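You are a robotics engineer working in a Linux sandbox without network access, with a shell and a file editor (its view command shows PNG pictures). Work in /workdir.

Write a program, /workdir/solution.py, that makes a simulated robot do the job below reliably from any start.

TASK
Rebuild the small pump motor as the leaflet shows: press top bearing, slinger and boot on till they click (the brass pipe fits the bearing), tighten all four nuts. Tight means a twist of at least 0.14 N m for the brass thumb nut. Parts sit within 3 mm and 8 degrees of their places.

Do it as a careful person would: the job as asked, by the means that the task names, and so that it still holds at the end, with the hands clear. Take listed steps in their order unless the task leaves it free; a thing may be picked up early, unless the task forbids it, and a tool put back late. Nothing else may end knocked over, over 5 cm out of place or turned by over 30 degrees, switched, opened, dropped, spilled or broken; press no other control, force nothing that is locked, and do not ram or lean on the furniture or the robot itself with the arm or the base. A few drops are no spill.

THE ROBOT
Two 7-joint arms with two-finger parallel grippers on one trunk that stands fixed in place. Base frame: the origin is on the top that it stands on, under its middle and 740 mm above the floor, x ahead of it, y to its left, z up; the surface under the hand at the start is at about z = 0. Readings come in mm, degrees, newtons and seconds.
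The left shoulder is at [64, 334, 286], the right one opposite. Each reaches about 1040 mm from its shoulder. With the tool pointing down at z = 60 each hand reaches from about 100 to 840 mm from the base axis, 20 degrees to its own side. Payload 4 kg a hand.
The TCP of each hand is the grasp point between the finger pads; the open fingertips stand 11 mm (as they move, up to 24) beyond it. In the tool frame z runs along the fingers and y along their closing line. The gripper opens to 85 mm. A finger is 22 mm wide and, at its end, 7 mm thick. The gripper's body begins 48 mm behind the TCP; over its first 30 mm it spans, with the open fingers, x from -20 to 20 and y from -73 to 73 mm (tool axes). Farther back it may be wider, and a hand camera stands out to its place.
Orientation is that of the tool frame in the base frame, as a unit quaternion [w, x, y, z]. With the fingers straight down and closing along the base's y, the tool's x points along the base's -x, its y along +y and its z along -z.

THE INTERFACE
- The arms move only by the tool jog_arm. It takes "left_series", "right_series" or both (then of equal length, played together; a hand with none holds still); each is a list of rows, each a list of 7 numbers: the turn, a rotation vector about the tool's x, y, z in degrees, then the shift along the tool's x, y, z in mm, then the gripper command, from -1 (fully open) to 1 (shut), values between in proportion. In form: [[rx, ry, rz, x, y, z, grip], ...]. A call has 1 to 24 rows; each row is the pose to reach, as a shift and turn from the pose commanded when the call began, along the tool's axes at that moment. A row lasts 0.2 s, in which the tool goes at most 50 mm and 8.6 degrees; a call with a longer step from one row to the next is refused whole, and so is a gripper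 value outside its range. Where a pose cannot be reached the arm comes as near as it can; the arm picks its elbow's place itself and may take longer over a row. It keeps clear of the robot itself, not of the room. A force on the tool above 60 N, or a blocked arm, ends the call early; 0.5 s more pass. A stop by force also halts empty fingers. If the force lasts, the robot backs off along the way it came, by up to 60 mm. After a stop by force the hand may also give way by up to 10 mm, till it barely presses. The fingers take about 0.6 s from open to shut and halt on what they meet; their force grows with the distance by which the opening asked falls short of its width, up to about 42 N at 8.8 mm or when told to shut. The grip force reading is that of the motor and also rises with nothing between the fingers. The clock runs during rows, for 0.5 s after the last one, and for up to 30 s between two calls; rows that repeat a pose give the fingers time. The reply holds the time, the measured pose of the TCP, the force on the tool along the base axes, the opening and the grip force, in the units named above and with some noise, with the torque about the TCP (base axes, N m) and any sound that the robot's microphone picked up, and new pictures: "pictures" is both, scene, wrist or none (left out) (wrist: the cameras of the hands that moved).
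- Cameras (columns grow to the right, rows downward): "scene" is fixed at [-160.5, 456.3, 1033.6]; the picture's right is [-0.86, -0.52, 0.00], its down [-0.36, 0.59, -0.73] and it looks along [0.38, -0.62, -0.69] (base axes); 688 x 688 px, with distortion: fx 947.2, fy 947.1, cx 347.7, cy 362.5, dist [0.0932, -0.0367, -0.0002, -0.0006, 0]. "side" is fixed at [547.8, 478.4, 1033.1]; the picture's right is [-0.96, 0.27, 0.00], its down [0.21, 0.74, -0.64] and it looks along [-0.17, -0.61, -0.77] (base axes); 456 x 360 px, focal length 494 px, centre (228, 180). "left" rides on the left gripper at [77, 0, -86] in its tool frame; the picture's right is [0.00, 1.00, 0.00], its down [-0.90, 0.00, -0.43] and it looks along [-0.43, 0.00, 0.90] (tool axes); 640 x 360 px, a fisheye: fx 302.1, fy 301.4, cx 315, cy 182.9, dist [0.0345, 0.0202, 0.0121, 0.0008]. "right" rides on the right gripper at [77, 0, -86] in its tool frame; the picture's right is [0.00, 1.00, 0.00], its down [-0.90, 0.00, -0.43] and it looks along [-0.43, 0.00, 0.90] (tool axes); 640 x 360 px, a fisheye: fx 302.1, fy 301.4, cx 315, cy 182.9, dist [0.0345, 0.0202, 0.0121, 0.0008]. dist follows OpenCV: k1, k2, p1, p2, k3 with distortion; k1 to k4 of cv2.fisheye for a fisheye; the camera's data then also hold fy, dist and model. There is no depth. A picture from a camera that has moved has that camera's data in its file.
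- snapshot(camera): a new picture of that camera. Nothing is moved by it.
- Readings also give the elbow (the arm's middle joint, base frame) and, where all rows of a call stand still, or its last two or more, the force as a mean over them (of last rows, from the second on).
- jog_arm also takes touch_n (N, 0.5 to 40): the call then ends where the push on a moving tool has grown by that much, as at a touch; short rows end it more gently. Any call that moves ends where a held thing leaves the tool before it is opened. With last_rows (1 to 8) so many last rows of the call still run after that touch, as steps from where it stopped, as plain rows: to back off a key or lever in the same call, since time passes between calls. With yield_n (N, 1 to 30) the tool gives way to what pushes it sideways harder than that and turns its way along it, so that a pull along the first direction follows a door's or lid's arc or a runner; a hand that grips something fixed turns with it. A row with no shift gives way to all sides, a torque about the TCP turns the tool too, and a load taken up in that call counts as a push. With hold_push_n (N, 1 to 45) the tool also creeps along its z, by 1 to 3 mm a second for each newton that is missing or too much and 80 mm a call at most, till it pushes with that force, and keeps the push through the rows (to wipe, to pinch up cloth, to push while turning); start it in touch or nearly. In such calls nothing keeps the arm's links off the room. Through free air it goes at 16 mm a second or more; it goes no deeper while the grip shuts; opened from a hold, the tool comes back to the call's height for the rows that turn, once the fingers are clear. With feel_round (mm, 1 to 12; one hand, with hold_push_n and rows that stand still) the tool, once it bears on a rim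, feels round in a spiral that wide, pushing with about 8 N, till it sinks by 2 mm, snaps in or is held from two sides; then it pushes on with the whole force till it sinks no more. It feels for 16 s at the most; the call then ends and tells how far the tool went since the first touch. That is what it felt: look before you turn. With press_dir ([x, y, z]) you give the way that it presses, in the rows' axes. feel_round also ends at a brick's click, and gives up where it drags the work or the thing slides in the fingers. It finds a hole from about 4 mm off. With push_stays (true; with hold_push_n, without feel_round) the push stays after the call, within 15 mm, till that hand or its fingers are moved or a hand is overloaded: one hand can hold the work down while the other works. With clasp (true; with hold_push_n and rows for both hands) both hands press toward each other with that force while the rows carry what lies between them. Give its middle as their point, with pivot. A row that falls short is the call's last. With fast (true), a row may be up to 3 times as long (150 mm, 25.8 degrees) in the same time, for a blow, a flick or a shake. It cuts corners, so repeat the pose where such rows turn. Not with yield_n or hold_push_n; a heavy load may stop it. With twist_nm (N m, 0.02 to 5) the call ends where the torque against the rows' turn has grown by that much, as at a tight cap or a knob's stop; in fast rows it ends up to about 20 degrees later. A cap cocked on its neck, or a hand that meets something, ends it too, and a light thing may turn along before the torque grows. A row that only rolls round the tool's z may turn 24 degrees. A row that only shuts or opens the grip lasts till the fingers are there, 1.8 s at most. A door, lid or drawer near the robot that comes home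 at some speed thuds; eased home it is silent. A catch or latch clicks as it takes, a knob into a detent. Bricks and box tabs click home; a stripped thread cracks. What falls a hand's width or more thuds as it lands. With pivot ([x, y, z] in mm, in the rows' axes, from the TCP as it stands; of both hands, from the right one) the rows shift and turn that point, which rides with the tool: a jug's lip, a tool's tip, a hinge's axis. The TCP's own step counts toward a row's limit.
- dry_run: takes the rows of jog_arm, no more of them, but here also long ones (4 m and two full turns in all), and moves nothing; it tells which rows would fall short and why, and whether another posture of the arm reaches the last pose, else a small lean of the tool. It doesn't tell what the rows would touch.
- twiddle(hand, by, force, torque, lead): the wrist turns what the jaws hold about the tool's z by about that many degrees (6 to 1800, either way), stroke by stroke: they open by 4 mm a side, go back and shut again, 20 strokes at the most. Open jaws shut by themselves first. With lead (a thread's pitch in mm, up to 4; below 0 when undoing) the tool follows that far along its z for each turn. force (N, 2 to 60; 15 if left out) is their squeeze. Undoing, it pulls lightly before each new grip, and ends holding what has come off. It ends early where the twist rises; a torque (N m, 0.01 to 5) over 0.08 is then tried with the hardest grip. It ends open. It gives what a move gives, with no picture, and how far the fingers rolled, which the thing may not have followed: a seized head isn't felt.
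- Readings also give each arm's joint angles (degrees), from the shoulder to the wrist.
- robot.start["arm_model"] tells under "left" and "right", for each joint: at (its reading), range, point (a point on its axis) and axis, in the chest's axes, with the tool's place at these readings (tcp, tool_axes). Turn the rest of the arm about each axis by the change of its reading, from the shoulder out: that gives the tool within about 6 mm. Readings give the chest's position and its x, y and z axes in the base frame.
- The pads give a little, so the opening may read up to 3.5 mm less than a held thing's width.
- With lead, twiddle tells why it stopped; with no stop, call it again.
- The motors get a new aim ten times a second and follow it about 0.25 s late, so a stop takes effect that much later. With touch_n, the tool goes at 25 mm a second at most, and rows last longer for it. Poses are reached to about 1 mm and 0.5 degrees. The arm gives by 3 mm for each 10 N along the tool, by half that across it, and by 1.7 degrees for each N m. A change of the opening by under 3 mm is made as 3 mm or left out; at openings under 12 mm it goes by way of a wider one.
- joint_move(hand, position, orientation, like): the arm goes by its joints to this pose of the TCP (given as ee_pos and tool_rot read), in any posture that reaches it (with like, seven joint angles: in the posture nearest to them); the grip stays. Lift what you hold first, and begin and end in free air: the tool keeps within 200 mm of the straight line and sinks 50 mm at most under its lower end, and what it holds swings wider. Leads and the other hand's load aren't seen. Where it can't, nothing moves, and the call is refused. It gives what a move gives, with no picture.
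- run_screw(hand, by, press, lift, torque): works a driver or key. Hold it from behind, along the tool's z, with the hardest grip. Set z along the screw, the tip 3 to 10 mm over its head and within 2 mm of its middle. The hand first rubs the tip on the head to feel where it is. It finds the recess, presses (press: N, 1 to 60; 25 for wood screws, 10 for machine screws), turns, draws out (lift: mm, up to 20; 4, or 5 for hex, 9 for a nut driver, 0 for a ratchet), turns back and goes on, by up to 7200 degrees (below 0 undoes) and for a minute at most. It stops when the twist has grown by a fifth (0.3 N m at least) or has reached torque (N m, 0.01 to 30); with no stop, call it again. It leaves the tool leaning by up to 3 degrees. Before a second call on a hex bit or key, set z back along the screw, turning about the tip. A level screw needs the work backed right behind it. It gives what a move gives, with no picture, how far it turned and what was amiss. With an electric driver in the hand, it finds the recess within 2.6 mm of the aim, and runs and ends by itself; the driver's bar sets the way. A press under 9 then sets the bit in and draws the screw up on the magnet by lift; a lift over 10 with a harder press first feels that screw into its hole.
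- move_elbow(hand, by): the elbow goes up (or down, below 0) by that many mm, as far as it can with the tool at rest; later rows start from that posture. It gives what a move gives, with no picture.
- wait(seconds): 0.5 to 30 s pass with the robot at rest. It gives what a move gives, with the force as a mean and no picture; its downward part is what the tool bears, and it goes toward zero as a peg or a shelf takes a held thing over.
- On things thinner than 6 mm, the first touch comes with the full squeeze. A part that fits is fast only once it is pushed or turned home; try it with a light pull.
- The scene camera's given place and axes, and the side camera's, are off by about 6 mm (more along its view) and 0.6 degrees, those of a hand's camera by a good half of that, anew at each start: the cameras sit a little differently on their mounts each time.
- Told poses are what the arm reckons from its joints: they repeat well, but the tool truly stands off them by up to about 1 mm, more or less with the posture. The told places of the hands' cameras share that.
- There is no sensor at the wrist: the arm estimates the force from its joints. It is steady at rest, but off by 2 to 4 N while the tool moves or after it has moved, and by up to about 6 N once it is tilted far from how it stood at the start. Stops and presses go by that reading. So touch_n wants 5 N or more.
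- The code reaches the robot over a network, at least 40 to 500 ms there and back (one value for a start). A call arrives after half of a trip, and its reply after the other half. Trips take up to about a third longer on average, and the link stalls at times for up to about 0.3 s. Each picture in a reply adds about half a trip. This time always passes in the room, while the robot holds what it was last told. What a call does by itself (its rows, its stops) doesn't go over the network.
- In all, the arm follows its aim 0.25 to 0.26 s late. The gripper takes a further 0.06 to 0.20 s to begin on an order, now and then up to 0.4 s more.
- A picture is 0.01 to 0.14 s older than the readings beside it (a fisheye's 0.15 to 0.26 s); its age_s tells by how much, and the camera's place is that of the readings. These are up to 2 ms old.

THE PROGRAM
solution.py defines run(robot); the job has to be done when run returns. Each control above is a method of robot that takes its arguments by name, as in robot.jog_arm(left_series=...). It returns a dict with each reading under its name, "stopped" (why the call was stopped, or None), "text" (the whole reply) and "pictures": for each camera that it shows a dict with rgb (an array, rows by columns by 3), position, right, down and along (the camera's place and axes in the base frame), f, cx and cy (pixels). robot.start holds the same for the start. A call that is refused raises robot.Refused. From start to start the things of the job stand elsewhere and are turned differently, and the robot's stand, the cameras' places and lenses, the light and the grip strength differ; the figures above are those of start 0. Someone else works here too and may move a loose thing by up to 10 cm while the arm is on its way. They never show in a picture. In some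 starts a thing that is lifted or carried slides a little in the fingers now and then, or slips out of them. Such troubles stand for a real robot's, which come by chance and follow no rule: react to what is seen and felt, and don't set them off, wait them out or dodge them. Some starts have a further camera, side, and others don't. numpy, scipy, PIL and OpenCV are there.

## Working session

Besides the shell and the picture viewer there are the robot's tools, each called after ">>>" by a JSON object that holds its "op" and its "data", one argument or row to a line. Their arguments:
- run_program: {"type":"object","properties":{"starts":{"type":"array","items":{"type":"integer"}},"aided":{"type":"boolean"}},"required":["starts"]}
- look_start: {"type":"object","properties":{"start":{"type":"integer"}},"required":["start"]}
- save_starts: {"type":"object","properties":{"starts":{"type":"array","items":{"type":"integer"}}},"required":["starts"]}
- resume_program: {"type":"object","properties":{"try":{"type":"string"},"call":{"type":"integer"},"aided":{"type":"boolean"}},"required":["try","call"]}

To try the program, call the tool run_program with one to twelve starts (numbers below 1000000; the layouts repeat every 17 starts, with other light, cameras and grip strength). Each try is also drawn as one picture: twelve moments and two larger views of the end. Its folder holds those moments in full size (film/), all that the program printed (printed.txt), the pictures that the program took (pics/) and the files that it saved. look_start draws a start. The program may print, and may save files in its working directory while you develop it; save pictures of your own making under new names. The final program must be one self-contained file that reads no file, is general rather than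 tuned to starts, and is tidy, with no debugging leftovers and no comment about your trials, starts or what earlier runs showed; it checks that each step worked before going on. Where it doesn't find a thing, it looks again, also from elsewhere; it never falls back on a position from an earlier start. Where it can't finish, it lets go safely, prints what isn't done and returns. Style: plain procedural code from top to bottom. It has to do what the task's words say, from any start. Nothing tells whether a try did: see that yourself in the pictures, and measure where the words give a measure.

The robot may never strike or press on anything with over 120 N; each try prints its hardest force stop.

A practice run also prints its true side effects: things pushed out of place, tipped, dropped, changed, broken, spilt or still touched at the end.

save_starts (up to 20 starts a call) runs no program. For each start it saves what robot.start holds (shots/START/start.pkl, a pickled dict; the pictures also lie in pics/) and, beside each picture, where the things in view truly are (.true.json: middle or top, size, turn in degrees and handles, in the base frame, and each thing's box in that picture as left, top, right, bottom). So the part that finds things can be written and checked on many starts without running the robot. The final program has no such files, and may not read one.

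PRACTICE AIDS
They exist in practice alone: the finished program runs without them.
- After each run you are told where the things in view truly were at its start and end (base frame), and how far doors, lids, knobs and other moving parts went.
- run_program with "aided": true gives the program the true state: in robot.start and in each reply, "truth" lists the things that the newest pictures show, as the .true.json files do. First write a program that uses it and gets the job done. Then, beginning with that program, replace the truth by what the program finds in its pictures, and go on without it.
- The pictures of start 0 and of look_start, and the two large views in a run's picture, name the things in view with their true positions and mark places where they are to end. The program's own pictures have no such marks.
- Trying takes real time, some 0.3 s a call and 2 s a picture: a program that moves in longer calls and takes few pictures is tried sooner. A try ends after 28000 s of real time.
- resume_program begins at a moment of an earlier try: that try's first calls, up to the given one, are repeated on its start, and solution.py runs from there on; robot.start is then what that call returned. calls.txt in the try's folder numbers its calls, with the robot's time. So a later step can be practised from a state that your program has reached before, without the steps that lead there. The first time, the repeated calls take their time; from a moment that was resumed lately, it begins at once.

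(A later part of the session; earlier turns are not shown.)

```bash
cd /workdir; cat dev/src/45_room.py dev/src/50_arm.py
```

```text
# ---------------------------------------------------------------- room for the hand

CELL = 2.
JIG_REACH = 110
LEVELS = np.r_[0:20:4, 20:160:5, 160:400:20]
BODY = [(-20, 20, 0, 68, -95, -48), (38, 99, 0, 18, -125, -81), (-58, -30, 0, 20, -118, -82), (35, 80, 0, 46, -170, -135)]


def map_ground():
    return ground_grid(S.jig[:2] + [-480, -560], S.jig[:2] + [420, 460], CELL)


def jig_ground():
    return ground_grid(S.jig[:2] - JIG_REACH, S.jig[:2] + JIG_REACH, CELL)


def footprint(part):
    """Discs (middle, radius, height) that cover a loose part."""
    if not part.tilt:
        return [(part.xy, reach_of(part.kind), part.floor + height_of(part.kind) + 8 * (part.kind == 'capacitor'))]
    foot, axes = frame_of(part)
    return [(point[:2], outer, point[2] + outer * abs(axes[2, 0]) - S.bench) for _, outer, z0, z1, _ in SHAPES[part.kind]
            for point in foot + axes[:, 2] * np.linspace(z0, z1, 2 + int((z1 - z0) / outer))[:, None]]


def map_bench(cams):
    """Maps the heights of all that isn't a loose part: what the mat was never seen through is solid."""
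    ground = map_ground()
    bare = [cv2.morphologyEx(np.float32(likeness(cam, 'mat') > 0.5) * cam.clear, cv2.MORPH_OPEN, np.ones((3, 3)))
            for cam in cams]
    heights = np.full(ground.shape[:2], 110, np.float32)
    for z in (80, 60, 45, 30, 20, 10, 1):
        for cam, mat in zip(cams, bare):
            heights[sample(mat, project(cam, ground + [0, 0, z])) > 0.5] = z - 1
    wall = np.argmax((heights == 0).sum(0) > 60)
    S.corner = ground[0, 0, :2]
    for xy, radius, _ in itertools.chain(*map(footprint, S.loose)):
        draw_disc(heights, xy, radius + 5, 0)
    x, y = np.moveaxis((ground - S.jig) @ spin(S.jig_yaw), 2, 0)[:2]
    heights[(abs(x) < 80) & (y > -75) & (y < 105)] = 0
    heights = cv2.morphologyEx(heights, cv2.MORPH_OPEN, np.ones((3, 3)))
    heights[(abs(x) < 65) & (abs(y) < 62)] = PLATE
    heights[np.hypot(abs(x) - 58, abs(y) - 54) < 5] = 12
    ahead = ground[:, 0, 0] > S.jig[0] + 120
    solid = heights[ahead] > 0
    heights[ahead] = solid * (np.cumsum(solid, 0) * CELL * 1.8 + 4)
    heights[:, :wall] = 999
    for pillar in (S.base, (0, 0), S.base * [1, -1]):
        draw_disc(heights, pillar, 50, 999)
    S.heights, S.wall = heights, ground[0, wall, 1]


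def draw_disc(heights, xy, radius, height):
    x, y = ((np.asarray(xy) - S.corner) / CELL * 16).round().astype(int).tolist()
    cv2.circle(heights, (y, x), int(radius / CELL * 16), float(height), -1, shift=4)


def motor_tubes():
    """What stands on the jig now, as upright tubes (place, inner radius, outer radius, foot, top)."""
    fixed = JIG_TUBES + [tube for kind in S.fitted for tube in ADDED_TUBES.get(kind, [])]
    return ([(on_jig(*xy)[:2], *sizes) for xy, *sizes in fixed]
            + [(p.xy, *np.add(tube[:4], [0, 0, p.floor, p.floor])) for p in S.seated for tube in SHAPES[p.kind]])


def screened(cams):
    """These views, with the jig and the motor hiding what lies behind them. Their relief is noted, shrunk and grown a little."""
    heights, screens = motor_heights(jig_ground()), {}
    S.relief = cv2.erode(heights, np.ones((3, 3))), cv2.dilate(heights, np.ones((3, 3)))
    for xy, *tube in motor_tubes():
        if tube[1] > 7.5 and tube[3] - tube[2] > 3:
            screens.setdefault((*xy, S.bench), []).append(tube)
    return [SimpleNamespace(**{**vars(cam), 'screens': list(screens.items())}) for cam in cams]


def motor_heights(ground):
    x, y = np.moveaxis((ground - S.jig) @ spin(S.jig_yaw), 2, 0)[:2]
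    heights = np.float32((abs(x) < 65) & (abs(y) < 62)) * PLATE
    for xy, inner, outer, _, top in motor_tubes():
        r = np.linalg.norm(ground[..., :2] - xy, axis=2)
        heights[(r >= inner) & (r < outer + 0.5) & (heights < top)] = top
    return heights


def motor_envelope(fitted):
    """Discs (middle, radius, height) that cover the motor with these parts fitted."""
    return [(S.jig[:2], 42, 132 if 'bell' in fitted else 103 if 'stator' in fitted else 31),
            (S.jig[:2], 15, (SHAFT_TOP + 32 * ('pipe' in S.fitted)) * ('rotor' in fitted)),
            (on_jig(*CUP)[:2], 16, 84 if 'capacitor' in fitted else 32),
            *[(on_jig(*stud)[:2], 11 if 'bell' in fitted else 3, 138 if 'nut' in fitted else 131) for stud in STUDS]]


def free_room(but=(), finished=False, margin=0, floor=0):
    """For each level, how far each cell is from anything that rises above it.

    Some loose parts may be left out, the rest given a margin, and the motor taken as finished.
    For work on a floor of the jig, the motor is taken closely, and what hardly rises over that floor is left out.
    """
    heights = S.heights.copy()
    discs = [(xy, radius + margin, height) for p in S.loose if not any(p is other for other in but)
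             for xy, radius, height in footprint(p)]
    if floor:
        heights = np.maximum(heights, motor_heights(map_ground()))
        heights[heights < floor + 6] = 0
    else:
        discs += motor_envelope(SHAPES if finished else S.fitted)
    for xy, radius, height in discs:
        disc = np.zeros_like(heights)
        draw_disc(disc, xy, radius, height)
        heights = np.maximum(heights, disc)
    return np.array([cv2.distanceTransform(np.uint8(heights <= level), cv2.DIST_L2, 5) for level in LEVELS]) * CELL - 1


def gap(room, points, below=3):
    """The least level distance from these points to anything that rises to within `below` of them."""
    level = np.maximum(np.searchsorted(LEVELS, points[:, 2] - S.bench - below, 'right') - 1, 0)
    cells = np.clip(((points[:, :2] - S.corner) / CELL).round().astype(int), 0, np.array(room.shape[1:]) - 1)
    return room[level, cells[:, 0], cells[:, 1]].min()


@functools.lru_cache(None)
def hand_points(width):
    """Points on the fingers, and on the rest of the hand and the wrist, in the tool frame."""
    fingers, body = (np.vstack([box_points(box, step) * [1, side, 1] for box in boxes for side in (1, -1)])
                     for boxes, step in ((finger_boxes(width), 8), (BODY, 12)))
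    wrist = [circle(0, 0, z, 38 if z > -170 else 45, 24)[:, :3] for z in range(-99, -340, -20)]
    return fingers, np.vstack([body, *wrist])


def hand_gap(room, tcp, axes, width):
    """How much room the hand has to spare; its body is given 4 mm more than its fingers."""
    fingers, body = (points @ axes.T + tcp for points in hand_points(round(width)))
    return min(gap(room, fingers), gap(room, body, 6) - 4) if body[:, 2].min() > S.bench + 11 else -1


def on_jig(x, y, z=0):
    return S.jig + spin(S.jig_yaw) @ [x, y, z]

# ---------------------------------------------------------------- moving the arm

class Trouble(Exception):
    """A step that could not be done."""


class Refusal(Trouble):
    """A move that the robot would not make."""


class NoWay(Trouble):
    """A pose to which no clear route leads."""


def call(control, **arguments):
    """Calls the robot, and keeps track of the pose that the hand is told to hold."""
    try:
        reply = getattr(S.robot, control)(**arguments)
    except S.robot.Refused as refusal:
        S.aim, S.aim_axes = tool()
        raise Refusal('the robot refused a move (%s)' % refusal)
    S.reply = {**{k: v for k, v in S.reply.items() if k.startswith(('left_', 'right_'))}, **reply}
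    tcp, axes = tool()
    S.aim = np.where(np.abs(tcp - S.aim) > 1.5, tcp, S.aim)
    if np.linalg.norm(turn_between(axes, S.aim_axes)) > 1.5:
        S.aim_axes = axes
    note(control, arguments)  #DBG
    if S.held and opening() < S.held.least:
        kind, S.held = S.held.kind, None
        raise Trouble('the %s slipped out of the fingers' % kind)
    return S.reply


def tool(hand='right'):
    w, x, y, z = S.reply[hand + '_tool_rot']
    return np.array(S.reply[hand + '_ee_pos'], float), Rotation.from_quat([x, y, z, w]).as_matrix()


def here():
    heading = bearing_of([-S.aim_axes[1, 1], S.aim_axes[0, 1]])
    return np.array([*S.aim, heading, -math.degrees(math.asin(S.aim_axes[:2, 2] @ unit(heading)))])


def raised(pose, by):
    return pose + [0, 0, by, 0, 0]


def backed(pose, by):
    return pose - np.r_[tool_axes(*pose[3:])[:, 2] * by, 0, 0]


def opening():
    return S.reply['right_width']


def arm_points(q):
    """The tool's place and axes, and each joint's place and axis, at these joint angles."""
    turn, shift, points, axes = np.eye(3), np.zeros(3), [], []
    for angle, rest, point, axis in zip(q, S.arm.at, S.arm.points, S.arm.axes):
        points.append(turn @ point + shift)
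        axes.append(turn @ axis)
        step = turn_about(axis, angle - rest)
        turn, shift = turn @ step, turn @ (point - step @ point) + shift
    return turn @ S.arm.tcp + shift, turn @ S.arm.tool, np.array(points), np.array(axes)


def solve_joints(pose, swing):
    """Joint angles that reach the pose with the upper arm twisted by about that much, or None."""
    goal = tool_axes(*pose[3:])
    side = bearing_of((pose[:3] - 310 * goal[:, 2])[:2] - S.base)
    q = np.array([side - swing, 15, swing, 100, 0, 60, wrap(pose[3] - side)])
    for i in range(30):
        tcp, axes, points, joints = arm_points(q)
        error = np.r_[(pose[:3] - tcp) / 300, Rotation.from_matrix(goal @ axes.T).as_rotvec()]
        if np.abs(error).max() < 1e-3 and i > 8:
            return q
        slope = np.vstack([np.cross(joints, tcp - points).T / 300, joints.T])
        inverse = slope.T @ np.linalg.inv(slope @ slope.T + 1e-3 * np.eye(6))
        upright = np.radians(q - swing) * [0, 0, -0.4 * (i < 8), 0, 0, 0, 0]
        step = inverse @ (error - slope @ upright) + upright
        q = np.clip(q + np.degrees(step) * min(1, 0.4 / np.abs(step).max()), *S.arm.range.T)
    return None


def arm_gap(points):
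    """How much room the arm's links have to spare, from the wall, the robot's mast and its other shoulder."""
    links = np.vstack([np.linspace(points[a], points[b], 16) for a, b in ((1, 3), (3, 5), (5, 6))])[:, :2]
    return min(points[[3, 5], 1].min() - S.wall - 62, np.hypot(*links.T).min() - 106,
               np.hypot(*(links - S.base * [1, -1]).T).min() - 140)


def posture(pose):
    """Joint angles that reach the pose with the elbow up and the links clear, or None."""
    for swing in (0, 35, -35, 70, -70):
        q = solve_joints(pose, swing)
        if q is None and not swing:
            break
        if q is not None and arm_gap(arm_points(q)[2]) > 0:
            return q
    return None


def reachable(*poses, spare=0):
    """Whether the arm reaches all these poses, with so many degrees to spare in each joint.

    Those are ruled out that need the wrist where it has just failed to go.
    """
    if any(np.linalg.norm((backed(pose, 300) - backed(other, 300))[:3]) < 35 for pose in poses for other in S.beyond):
        return False
    return all(q is not None and np.abs(q[:, None] - S.arm.range).min() >= spare for q in map(posture, poses))


def jog(pose, step=40, hold=0, width=None, pictures='none', **options):
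    """Moves straight to the pose and stays there for some rows. Returns why it was stopped, or None."""
    if width is not None:
        S.width = width
    turn, shift = turn_between(S.aim_axes, tool_axes(*pose[3:])), (pose[:3] - S.aim) @ S.aim_axes
    turn *= np.linalg.norm(turn) > 0.5
    count = min(max(1, math.ceil(np.linalg.norm(shift) / step), math.ceil(np.linalg.norm(turn) / 8)), 24 - hold)
    rows = [[*(np.r_[turn, shift] * min(1, (i + 1) / count)).tolist(), float(np.clip(1 - S.width / 42.5, -1, 1))]
            for i in range(count + hold)]
    S.aim, S.aim_axes = pose[:3], S.aim_axes @ Rotation.from_rotvec(turn, degrees=True).as_matrix()
    reply = call('jog_arm', right_series=rows, pictures=pictures, **options)
    if 'out of reach' in reply['text'] and np.linalg.norm(tool()[0] - pose[:3]) > 2:
        S.beyond.append(pose)
        raise Trouble('the arm fell short')
    return reply['stopped']


def move(pose, **options):
    """Moves straight to a pose in free air."""
    if jog(pose, **options):
        raise Trouble('the hand met something')


def look(pose, **options):
    """Goes to a pose close by and takes a picture there."""
    stopped = jog(pose, hold=2, pictures='wrist', **options)
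    picture = call('snapshot', camera='right')['pictures'] if stopped else S.reply['pictures']
    keep(picture['right'])  #DBG
    return hand_view(picture['right'], *tool(), opening())


def joint_move(pose, q):
    S.aim, S.aim_axes = pose[:3], tool_axes(*pose[3:])
    x, y, z, w = Rotation.from_matrix(S.aim_axes).as_quat().tolist()
    if call('joint_move', hand='right', position=pose[:3].tolist(), orientation=[w, x, y, z], like=q.tolist())['stopped']:
        raise Trouble('the arm met something')


def grip(width):
    jog(here(), width=width)


def load_points(tcp, axes):
    """Points on the rims of the held part."""
    if not S.held:
        return np.array([tcp])
    return (rim_points(S.held.kind) @ S.held.axes.T + S.held.foot) @ axes.T + tcp


def way_is_clear(room, a, b, least):
    """Whether the arm has this much room while its joints go from angles a to b; a tight way may be tighter at its ends."""
    (first, one, joints, _), (last, other, _, _) = arm_points(a), arm_points(b)
    leans_round = min(one[2, 2], other[2, 2]) > -0.96 and abs(b - a)[6] > 170
    if leans_round or any(np.abs(np.r_[a, b] - way).max() < 30 for way in S.refused):
        return False
    spare = min(0, arm_gap(joints)) - 4
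    count = 2 + int(np.abs(b - a).max() / 2)
    for t in sorted(np.linspace(0, 1, count + 1), key=lambda t: t * count % 5):
        tcp, axes, points, _ = arm_points(a + (b - a) * t)
        low = tcp - [0, 0, 12 * min(1, 8 * t, 8 - 8 * t)]
        need = least if least > 6 else min(least, np.linalg.norm(tcp - [first, last], axis=1).min() / 4 - 1.5)
        if (np.linalg.norm(tcp - first - (last - first) * t) > 170 or arm_gap(points) < spare
                or min(hand_gap(room, low, axes, opening()), gap(room, load_points(low, axes))) < need):
            return False
    return True


def find_route(room, goal, least):
    """The shortest clear route: straight up, by the joints through any stops, and straight down to the goal.

    The stops are picked from poses scattered along the way and from those by which the hand has come.
    """
    start, now = here(), np.array(S.reply['right_joint angles'])
    hang = start[2] - min(load_points(*tool())[:, 2].min(), start[2] - 25)
    ups, downs = ([raised(pose, by) for by in sorted({max(0, z + hang - pose[2]) for z in (0, 60, 100, 140, 180, 220)})]
                  for pose in (start, goal))
    sides, vias = [bearing_of(pose[:2] - S.base) for pose in (start, goal)], []
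    rolls = [wrap(pose[3] - side) for pose, side in zip((start, goal), sides)]
    for t, swing, reach, z in np.random.default_rng(least).random((40, 4)):
        side = np.interp(t, (0, 1), sides) + 50 * (swing - 0.5)
        vias.append(np.array([*(S.base + (250 + 250 * reach) * unit(side)), 110 + 150 * z + hang,
                              side + np.interp(t, (0, 1), rolls), 0]))
    poses = ups + downs + vias + S.trail[-8:]
    angles = functools.lru_cache(None)(lambda i: posture(poses[i]) if i else now)
    ends = range(len(ups), len(ups) + len(downs))
    queue, done = [((poses[i][2] - start[2]) / 5 + 10 * (i > 0), [i]) for i in range(len(ups))], set()
    while queue:
        cost, route = heapq.heappop(queue)
        i = route[-1]
        if i == -1:
            route[-1] = len(ups)
            return [(poses[k], angles(k)) for k in route]
        if i in done or angles(i) is None or len(route) > 1 and not way_is_clear(room, angles(route[-2]), angles(i), least):
            continue
        done.add(i)
        if i in ends:
            heapq.heappush(queue, (cost, route + [-1]))
        for k in range(len(ups), len(poses)):
            extra = (poses[k][2] - goal[2]) / 5 + 10 * (k > ends[0]) if k in ends else 150 + k
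            heapq.heappush(queue, (cost + extra + 1, route + [k]))
    return None


def travel(goal, width=None):
    """Goes to a pose in free air, clear of everything on the bench; if it can, also of where parts may have gone.

    The empty fingers are set to the width before the hand comes down.
    """
    routes = (find_route(free_room(margin=margin), goal, least) for margin, least in ((100, 15), (0, 15), (0, 6), (0, 2)))
    route = next(filter(None, routes), None)
    log('travel', goal, route and [pose[:3].round().tolist() for pose, _ in route[:-1]])
    if not route:
        raise NoWay('no way leads to where the hand has to go')
    if route[0][0][2] > here()[2] + 1:
        move(route[0][0])
    for pose, q in route[1:-1]:
        try:
            joint_move(pose, q)
            S.trail.append(pose)
        except Refusal:
            S.refused.append(np.r_[S.reply['right_joint angles'], q])
            log('REFUSED', pose, q, np.array(S.reply['right_joint angles']))
            if len(S.refused) % 5 == 0:
                S.beyond.append(goal)
                raise NoWay('the robot finds no way to where the hand has to go')
            return travel(goal, width)
    if width is not None:
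        S.width = width
        if here()[2] > goal[2] + 3 and opening() > width + 15:
            grip(width)
    if here()[2] > goal[2] + 3:
        move(goal)


def read_arm(start):
    model, chest = start['arm_model']['right'], np.array(start['chest position'])
    axes = np.array(model['axis'], float)
    S.arm = SimpleNamespace(
        at=model['at'], range=np.array(model['range']) + np.outer([2.5] * 6 + [6], [1, -1]),
        points=np.array(model['point']) + chest,
        axes=axes / np.linalg.norm(axes, axis=1, keepdims=True), tcp=np.array(model['tcp']) + chest,
        tool=np.array(model['tool_axes'], float).T)
    S.base = S.arm.points[0, :2]
```

```bash
cd /workdir; cat dev/src/55_survey.py; cat dev/src/90_main.py
```

```text
# ---------------------------------------------------------------- looking the bench over

# Rounds of views: the hand's height and heading, and its places relative to the jig.
SURVEYS = [
    (300, 0, [(60, 30), (60, -150), (60, -330), (-130, -330), (-250, -350), (-130, -150), (-130, 30), (-220, 90)]),
    (260, -90, [(-250, 200), (-80, 200), (90, 170), (90, -60), (-60, -60), (-200, -20), (-60, -230), (90, -250), (-200, -300)]),
]


def park_left():
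    """Swings the left hand round its shoulder, out of the right one's way."""
    tcp, axes = tool('left')
    shoulder = S.base * [1, -1]
    side, reach = bearing_of(tcp[:2] - shoulder), np.linalg.norm(tcp[:2] - shoulder)
    way = [[*(shoulder + (reach + (310 - reach) * t) * unit(side + (30 - side) * t)), tcp[2] + (380 - tcp[2]) * t]
           for t in np.linspace(0, 1, 21)[1:]]
    call('jog_arm', left_series=[[0, 0, 0, *((p - tcp) @ axes).tolist(), -1] for p in way], fast=True, pictures='none')


def view_from(pose):
    """Takes a picture from high over the bench, or returns None where the arm can't go there."""
    pose = np.array(pose, float)
    q = posture(pose)
    if q is None or S.heights is not None and hand_gap(free_room(), pose[:3], tool_axes(*pose[3:]), 85) < 8:
        return None
    with contextlib.suppress(NoWay):
        if S.heights is None:
            joint_move(pose, q)
        else:
            travel(pose)
        return look(pose, width=85)


def find_jig():
    """Finds the jig, and learns from views of it how the hand's camera sits on its mount."""
    rough = rough_jig([read_picture(picture) for picture in S.reply['pictures'].values()])
    park_left()
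    cams = []
    for y in (None, -250, 0, -450):
        if y is not None:
            cams.append(view_from([380, y, 380, 0, 0]))
            rough = rough_jig(cams + [read_picture(call('snapshot', camera='scene')['pictures']['scene'])])
        if rough is not None:
            first = 90 if S.reply['right_joint angles'][6] > 0 else -90
            views = [view_from([*rough, z, heading, 0]) for heading, z in ((first, 180), (0, 290), (-first, 180), (0, 180))]
            views = [cam for cam in views if cam]
            mount, S.jig, S.jig_yaw, quality = calibrate(views, rough)
            if quality > 0.45 and len(views) > 2:
                S.mount, S.bench = mount, S.jig[2]
                return [mounted(cam, mount) for cam in views]
    raise Trouble('the jig was not found')


def wanted():
    """The kinds of all the parts that should be on the bench."""
    return [kind for kind in SHAPES for _ in range(COUNTS.get(kind, 1) - S.fitted.count(kind))]


def missing():
    """The kinds of the parts that should be on the bench but are not known to be there."""
    return list((Counter(wanted()) - Counter(p.kind for p in S.loose)).elements())


def is_built_in(part):
    """Whether a match is merely a part that has been fitted, or the rim of the capacitor's cup."""
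    return is_among(part, S.seated) or part.kind == 'spring' and np.linalg.norm(part.xy - on_jig(*CUP)[:2]) < 12


def study(kind, xy, floor=0):
    """Looks at the place of a part from close by and from three sides. Returns how the part rests there, or None."""
    room, sights, cams, sides, size = free_room(), free_room(floor=floor), [], [], max(height_of(kind), 2 * radius_of(kind))
    for z in 50 + 0.8 * size + np.array([0, 40, 90, 150]):
        views = [(side, side + turn) for side in range(0, 360, 20) for turn in (90, -90)]
        for side, heading in sorted(views, key=lambda v: abs(wrap(v[1] - here()[3]))):
            pose = np.array([*(xy + 0.75 * (z + 86) * unit(side) - 40 * unit(heading)), floor + z, heading, 0])
            sight = np.linspace([*xy, floor + 10], pose[:3] + [*(77 * unit(heading)), 86], 40)
            sight = sight[(sight[:, 2] > floor + size) & (np.linalg.norm(sight[:, :2] - xy, axis=1) > size / 2 + 12)]
            if (len(cams) < 3 and all(abs(wrap(side - other)) > 70 for other in sides)
                    and gap(sights, sight, 0) > 3
                    and hand_gap(room, pose[:3], tool_axes(heading, 0), 85) > 15 and reachable(pose)):
                cams += filter(None, [view_from(pose)])
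                sides.append(side)
    part = cams and make_out(screened(cams) if floor else cams, kind, xy, floor)
    log('study', kind, xy, floor, len(cams), cams and [(o.xy.round(1).tolist(), round(o.tilt), round(o.yaw), round(o.floor), round(evidence(o), 2), round(o.merit, 2)) for o in S.options if o is part or frame_of(o)[1][:, 2] @ frame_of(part)[1][:, 2] < 0.8][:3])
    return part if cams and evidence(part) > (0.24 if len(cams) > 1 else 0.5) and not is_built_in(part) else None


def bare_ground(cams):
    """The cells of the map that show the mat or hold a loose part."""
    ground = map_ground()
    bare = np.float32(colour_map(cams, 'mat', ground + [0, 0, 6])[1] > 0.5) * (ground[..., 0] < S.jig[0] + 190)
    for xy, radius, height in itertools.chain(*map(footprint, S.loose)):
        draw_disc(bare, xy, radius + 5 + height / 3, 1)
    return cv2.erode(bare * (S.heights == 0), np.ones((3, 3)))


def main_colour(kind):
    return [tube[4] for tube in SHAPES[kind] if tube[4]][-1]


def guesses_on_bench(cams, kind, hints):
    """How a part that has strayed may rest at these places, and where the bench used to be bare and is now covered."""
    ground, radius = map_ground(), radius_of(kind)
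    like, _, covered = colour_map(cams, main_colour(kind), ground + [0, 0, min(radius, height_of(kind), 12)])
    new = S.bare * covered ** 3 * (0.4 + like)
    for xy, reach, _ in itertools.chain(*map(footprint, S.loose)):
        draw_disc(new, xy, reach + 4, 0)
    spots = peaks_of(ring_mean(new, 0, max(radius, height_of(kind) / 4)), ground, radius + 5, 4)
    hints = hints + [xy for xy in spots if all(np.linalg.norm(xy - other) > radius for other in hints)]
    S.dbg = ring_mean(new, 0, max(radius, height_of(kind) / 4)), spots  #DBG
    return [make_out(best_views(cams, kind, xy, 3), kind, xy) for xy in hints]


def guesses_on_jig(cams, kind):
    """How a part that has strayed may rest where the jig or the motor can bear it, and something has its colour."""
    ground, radius, cams, spots = jig_ground(), radius_of(kind), screened(cams), []
    heights = motor_heights(ground)
    for floor in np.unique(heights)[1:]:
        borne = (ring_mean(np.float32(heights == floor), 0, radius) > 0.01) & (cv2.erode(heights, np.ones((5, 5))) <= floor)
        like = colour_map(cams, main_colour(kind), ground + [0, 0, floor + min(radius, height_of(kind) / 2)])[0]
        score = borne * (ring_mean(like, 0, radius) - ring_mean(like, radius + 2, radius + 8))
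        places = peaks_of(score, ground, radius, 3)
        if kind == 'spring':
            places = [xy for xy in ground[5::10, 5::10, :2][borne[5::10, 5::10]]]
        spots += [match(best_views(cams, kind, xy, 3, floor), resting(kind, xy, floor=floor), radius, 1, 0.2) for xy in places]
    kept = []
    for spot in sorted(spots, key=lambda p: -p.sure):
        if len(kept) < 4 and not is_among(spot, kept) and not is_built_in(spot):
            kept.append(spot)
    guesses = [make_out(best_views(cams, kind, p.xy, 3, p.floor), kind, p.xy, p.floor) for p in kept]
    return [p for p in guesses if not is_built_in(p)]


def verify(guesses):
    """Studies the likeliest guesses at a part's pose from close by. Returns the part as it is best seen, or None."""
    guesses, seen = sorted(guesses, key=promise)[::-1], []
    log('search', [(g.kind[:3], g.xy.round().tolist(), round(g.tilt), round(g.floor), round(g.sure, 2), round(evidence(g), 2)) for g in guesses])
    for guess in guesses[:3]:
        if evidence(guess) > 0.18 and all(promise(part) < min(0.5, evidence(guess) + 0.1) for part in seen):
            seen += filter(None, [study(guess.kind, guess.xy, guess.floor)])
    return max(seen, key=promise, default=None)


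def is_unmoved(cams, part):
    """Whether a part seems to be where it was. A low one is left till it is needed, and then looked at from close by."""
    return not is_among(part, S.let_down) and (
        height_of(part.kind) < 15 or part.floor or match(best_views(cams, part.kind, part.xy), part, 4).sure > 0.18)


def survey(cams):
    """Finds the parts and maps what else is on the bench. Where one is missing, it looks again from elsewhere.

    Later on, a part that isn't where it was may have fallen, so it is searched for in any pose.
    """
    known, studied = S.loose, []
    for z, heading, spots in SURVEYS:
        for xy in S.jig[:2] + spots:
            if np.linalg.norm(xy - S.base) > 200:
                cams += filter(None, [view_from([*xy, z, heading, 0])])
        if not cams:
            continue
        S.loose = found = find_parts(cams, wanted())
        log('found', len(S.loose), 'of', len(wanted()), [(p.kind, p.xy.round().tolist(), round(p.sure, 2)) for p in S.loose])
        if S.bare is not None:
            S.loose = studied + [p for p in known if not is_among(p, studied) and is_unmoved(cams, p)]
            map_bench(cams)
            for kind in sorted(missing(), key=lambda kind: -radius_of(kind) * height_of(kind)):
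                hints = [p.xy for p in found + known if p.kind == kind and not p.floor and not is_among(p, S.loose)]
                part = verify(guesses_on_bench(cams, kind, hints))
                if heading and (not part or promise(part) < 0.35):
                    part = max(filter(None, [part, verify(guesses_on_jig(cams, kind))]), key=promise, default=None)
                if part:
                    studied.append(part)
                    S.loose.append(part)
        map_bench(cams)
        if not missing() and (S.bare is not None or min(p.sure for p in found) > 0.2):
            break
    if S.bare is None:
        S.bare = bare_ground(cams)
    for part in S.loose:
        if part.kind == 'stator' and not part.tilt:
            part.yaw = nameplate(cams, part.xy)[0]

# ---------------------------------------------------------------- the steps of the leaflet

def has_dropped_in(kind, xy, seats, heading):
    """Whether a part that has strayed has come down in its place."""
    rest = [p for p in S.loose if p.kind != kind or not p.floor or np.linalg.norm(p.xy - on_jig(*xy)[:2]) > 4]
    if (len(rest) < len(S.loose) or kind in missing()) and any(inspect(kind, xy, seat, heading) for seat in seats):
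        S.loose = rest
        return True
    return False


def fit(kind, xy, entry, release, seat, heading=0):
    """Fits a part at a point of the jig (the shaft's tip if None): lowers it, lets go, and checks where it sits."""
    xy = S.tip if xy is None else xy
    if not has_dropped_in(kind, xy, {seat, release}, heading):
        if kind == 'bearing' and kind not in S.fitted:
            fetch_plain_bearing()
        else:
            fetch(kind)
        turn = {'stator': wrap(180 + S.jig_yaw - held_yaw(0)), 'bell': wrap(S.jig_yaw - held_yaw(0), 90)}.get(kind, heading)
        lower_onto(xy, entry, release, turn)
        if kind == 'nut':
            screw(1500)
        else:
            if kind == 'slinger' and push_home():
                S.clicked.append(kind)
            let_go()
        if not inspect(kind, xy, seat, here()[3]):
            raise Trouble('the %s does not sit in its place' % kind)
    S.fitted.append(kind)
    S.seated.append(resting(kind, on_jig(*xy)[:2], floor=seat))


def clear_the_jig():
    """Moves those parts away from the jig that the hand could not take, or would brush, as the motor grows."""
    room = free_room(S.loose, finished=True)
    for part in list(S.loose):
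        distance = np.linalg.norm(part.xy - S.jig[:2])
        if part.kind not in ('spring', 'stator', 'pipe') and distance < 170 and any(part is p for p in S.loose):
            if part.kind == 'rotor' and distance < 125 or not can_take(part, room):
                take(part)
                set_aside()


def set_pipe_on():
    """Stands the pipe on the top bearing, and notes how it was held."""
    if not (S.pipe and has_dropped_in('pipe', S.tip, [126], 0)):
        take(standing('pipe'))
        heading = next((h for h in sorted(range(-150, 151, 30), key=abs)
                        if reachable(*(holding_at(on_jig(0, 0, z), h) for z in (125, 180)))), 0)
        S.pipe = SimpleNamespace(held=S.held, pose=holding_at(on_jig(*S.tip, 127), heading))
        lower_onto(S.tip, SHAFT_TOP, 125.7, heading)
        S.pipe.pose = here()
        let_go()
        move(hover_pose(S.pipe.held.part, here()))
        log('pipe seen', inspect('pipe', S.tip, 126, here()[3]))
    S.fitted.append('pipe')


def press_bearing():
    if not press_top(S.tip, 190, 0):
        raise Trouble('the top bearing did not click')


def put_pipe_back():
    """Takes the pipe off the shaft, or from where it has strayed to, and stands it as it stood."""
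    if 'pipe' in S.fitted or has_dropped_in('pipe', S.tip, [125], 0):
        held, pose = S.pipe.held, raised(S.pipe.pose, -1.2)
        travel(hover_pose(held.part, pose), held.width + 13)
        move(backed(pose, 22), hold=2)
        move(pose, step=4, touch_n=9)
        close_on(held.part)
        S.held, S.fitted = held, [kind for kind in S.fitted if kind != 'pipe']
        move(raised(here(), 50), step=10)
    else:
        pipe = standing('pipe')
        if np.linalg.norm(pipe.xy - S.home) < 20:
            return
        take(pipe)
    room, same = free_room(), -held_yaw(0)
    for turn, shift in itertools.product(sorted(range(-170, 181, 10), key=abs), sorted(disc_grid(20, 10), key=np.linalg.norm)):
        pose = landing(S.home + shift[:2], same + turn, held_lean())[0]
        axes = tool_axes(*pose[3:])
        if min(hand_gap(room, pose[:3], axes, 32), gap(room, load_points(pose[:3], axes))) > 0 and reachable(pose, raised(pose, 30)):
            return put_down(S.home + shift[:2], same + turn, held_lean())
    raise Trouble('there is no room to put the pipe back')


def tighten_nuts():
    """Tightens the nuts crosswise, round after round, until none of them turns any more."""
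    firm = 0
    for stud in [STUDS[i] for i in (0, 2, 1, 3)] * 4:
        pose = raised(grasp_pose(resting('nut', on_jig(*stud)[:2]), stud_heading(stud), 0), 120.5)
        travel(raised(pose, 45), 2 * GRIPS['nut'][0] + 11)
        move(raised(pose, 14))
        move(pose, step=4, touch_n=9)
        rolled, tight = screw(3000)
        if not (inspect('nut', stud, 120, here()[3]) and tight):
            raise Trouble('a nut does not tighten')
        firm = firm + 1 if rolled < 25 else 1
        if firm == 4:
            return
    raise Trouble('the nuts keep turning')


def press_slinger():
    """Presses the slinger once more where it has not clicked yet."""
    if 'slinger' not in S.clicked:
        slinger = resting('slinger', S.jig[:2])
        pose = raised(grasp_pose(slinger, 0, 0), 131.5)
        travel(raised(pose, 45), 28)
        move(pose, step=4, touch_n=9)
        close_on(slinger)
        clicked = push_home()
        grip(28)
        move(raised(here(), 50), step=15)
        if not clicked:
            raise Trouble('the slinger did not click')


def press_boot():
    if not press_top(CUP, 83.5, 90):
        raise Trouble('the boot did not click')


# Each step: what it does, its function and that function's arguments.
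STEPS = [
    ('clear the room round the jig', clear_the_jig),
    ('fit the wave spring', fit, 'spring', (0, 0), 27, 26, 14),
    ('fit the bottom bearing', fit, 'bearing', (0, 0), 27, 24.5, 22),
    ('fit the stator', fit, 'stator', (0, 0), STUD_TOP, 22, 22),
    ('fit the rotor', fit, 'rotor', (0, 0), 106, 22, 22),
    ('fit the fan', fit, 'fan', None, SHAFT_TOP, 76, 76),
    ('fit the sleeve', fit, 'sleeve', None, SHAFT_TOP, 103.5, 103.5),
    ('fit the top bearing', fit, 'bearing', None, SHAFT_TOP, 117, 116.7),
    ('set the pipe on the top bearing', set_pipe_on),
    ('press the top bearing on', press_bearing),
    ('put the pipe back', put_pipe_back),
    ('fit the end bell', fit, 'bell', (0, 0), SHAFT_TOP, 98, 98),
    *[('fit spacer %d' % (i + 1), fit, 'spacer', stud, STUD_TOP, 110, 110, stud_heading(stud)) for i, stud in enumerate(STUDS)],
    *[('run on nut %d' % (i + 1), fit, 'nut', stud, STUD_TOP, 124.8, 121.5, stud_heading(stud)) for i, stud in enumerate(STUDS)],
    ('tighten the nuts', tighten_nuts),
    ('fit the slinger', fit, 'slinger', None, SHAFT_TOP, 131.5, 130.5),
    ('press the slinger on', press_slinger),
    ('fit the capacitor', fit, 'capacitor', CUP, 32, 12, 12, 90),
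    ('fit the boot', fit, 'boot', CUP, 76, 62.7, 62.7, 90),
    ('press the boot on', press_boot),
]


def get_clear():
    """Lifts the hand straight out of whatever it was at, and puts down what it holds."""
    if not S.held:
        grip(min(85, opening() + 8))
    low = min(load_points(*tool())[:, 2].min(), here()[2] - 25) - S.bench
    over_jig = np.linalg.norm(here()[:2] - S.jig[:2]) < 110
    rise = (SHAFT_TOP + 15 if over_jig else 70) - low
    if rise > 0 and jog(raised(here(), rise), step=5, touch_n=15) and S.held:
        let_go()
        jog(raised(here(), rise), step=5, touch_n=15)
    if S.held:
        set_aside()


def attempt(step, *arguments):
    """Does a step. After a trouble it gets clear, looks the bench over anew and tries again."""
    S.refused, S.beyond = [], []
    for count in range(8):
        try:
            if count:
                get_clear()
                survey([])
            return step(*arguments)
        except (Trouble, ArithmeticError, LookupError, ValueError, cv2.error) as trouble:
            print('Trouble: %s.' % trouble)
            log('TROUBLE', trouble, '' if isinstance(trouble, Trouble) else 'BUG ' + traceback.format_exc())
    raise Trouble('eight tries failed')


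def run(robot):
    vars(S).update(robot=robot, reply=robot.start, mount=np.zeros(6), heights=None, bare=None, wall=-999, held=None,
                   pipe=None, home=None, width=85, centres=[], loose=[], let_down=[], refused=[], beyond=[], trail=[],
                   fitted=[], seated=[], clicked=[], tip=np.zeros(2))
    S.aim, S.aim_axes = tool()
    read_arm(robot.start)
    steps = list(STEPS)
    try:
        if not restore(steps):  #DBG
         survey(find_jig())
        while steps:
            checkpoint(len(STEPS) - len(steps), steps[0][0])  #DBG
            attempt(*steps[0][1:])
            steps.pop(0)
    except Trouble as trouble:
        print('Stopped: %s. Not done: %s.' % (trouble, '; '.join(step[0] for step in steps)))
    try:
        if S.heights is not None:
            get_clear()
            view_from([*(S.jig[:2] + [0, -60]), 300, 0, 0])
    except Trouble as trouble:
        print('The hand could not be drawn clear: %s.' % trouble)
    if not steps:
        print('The motor is rebuilt.')
```

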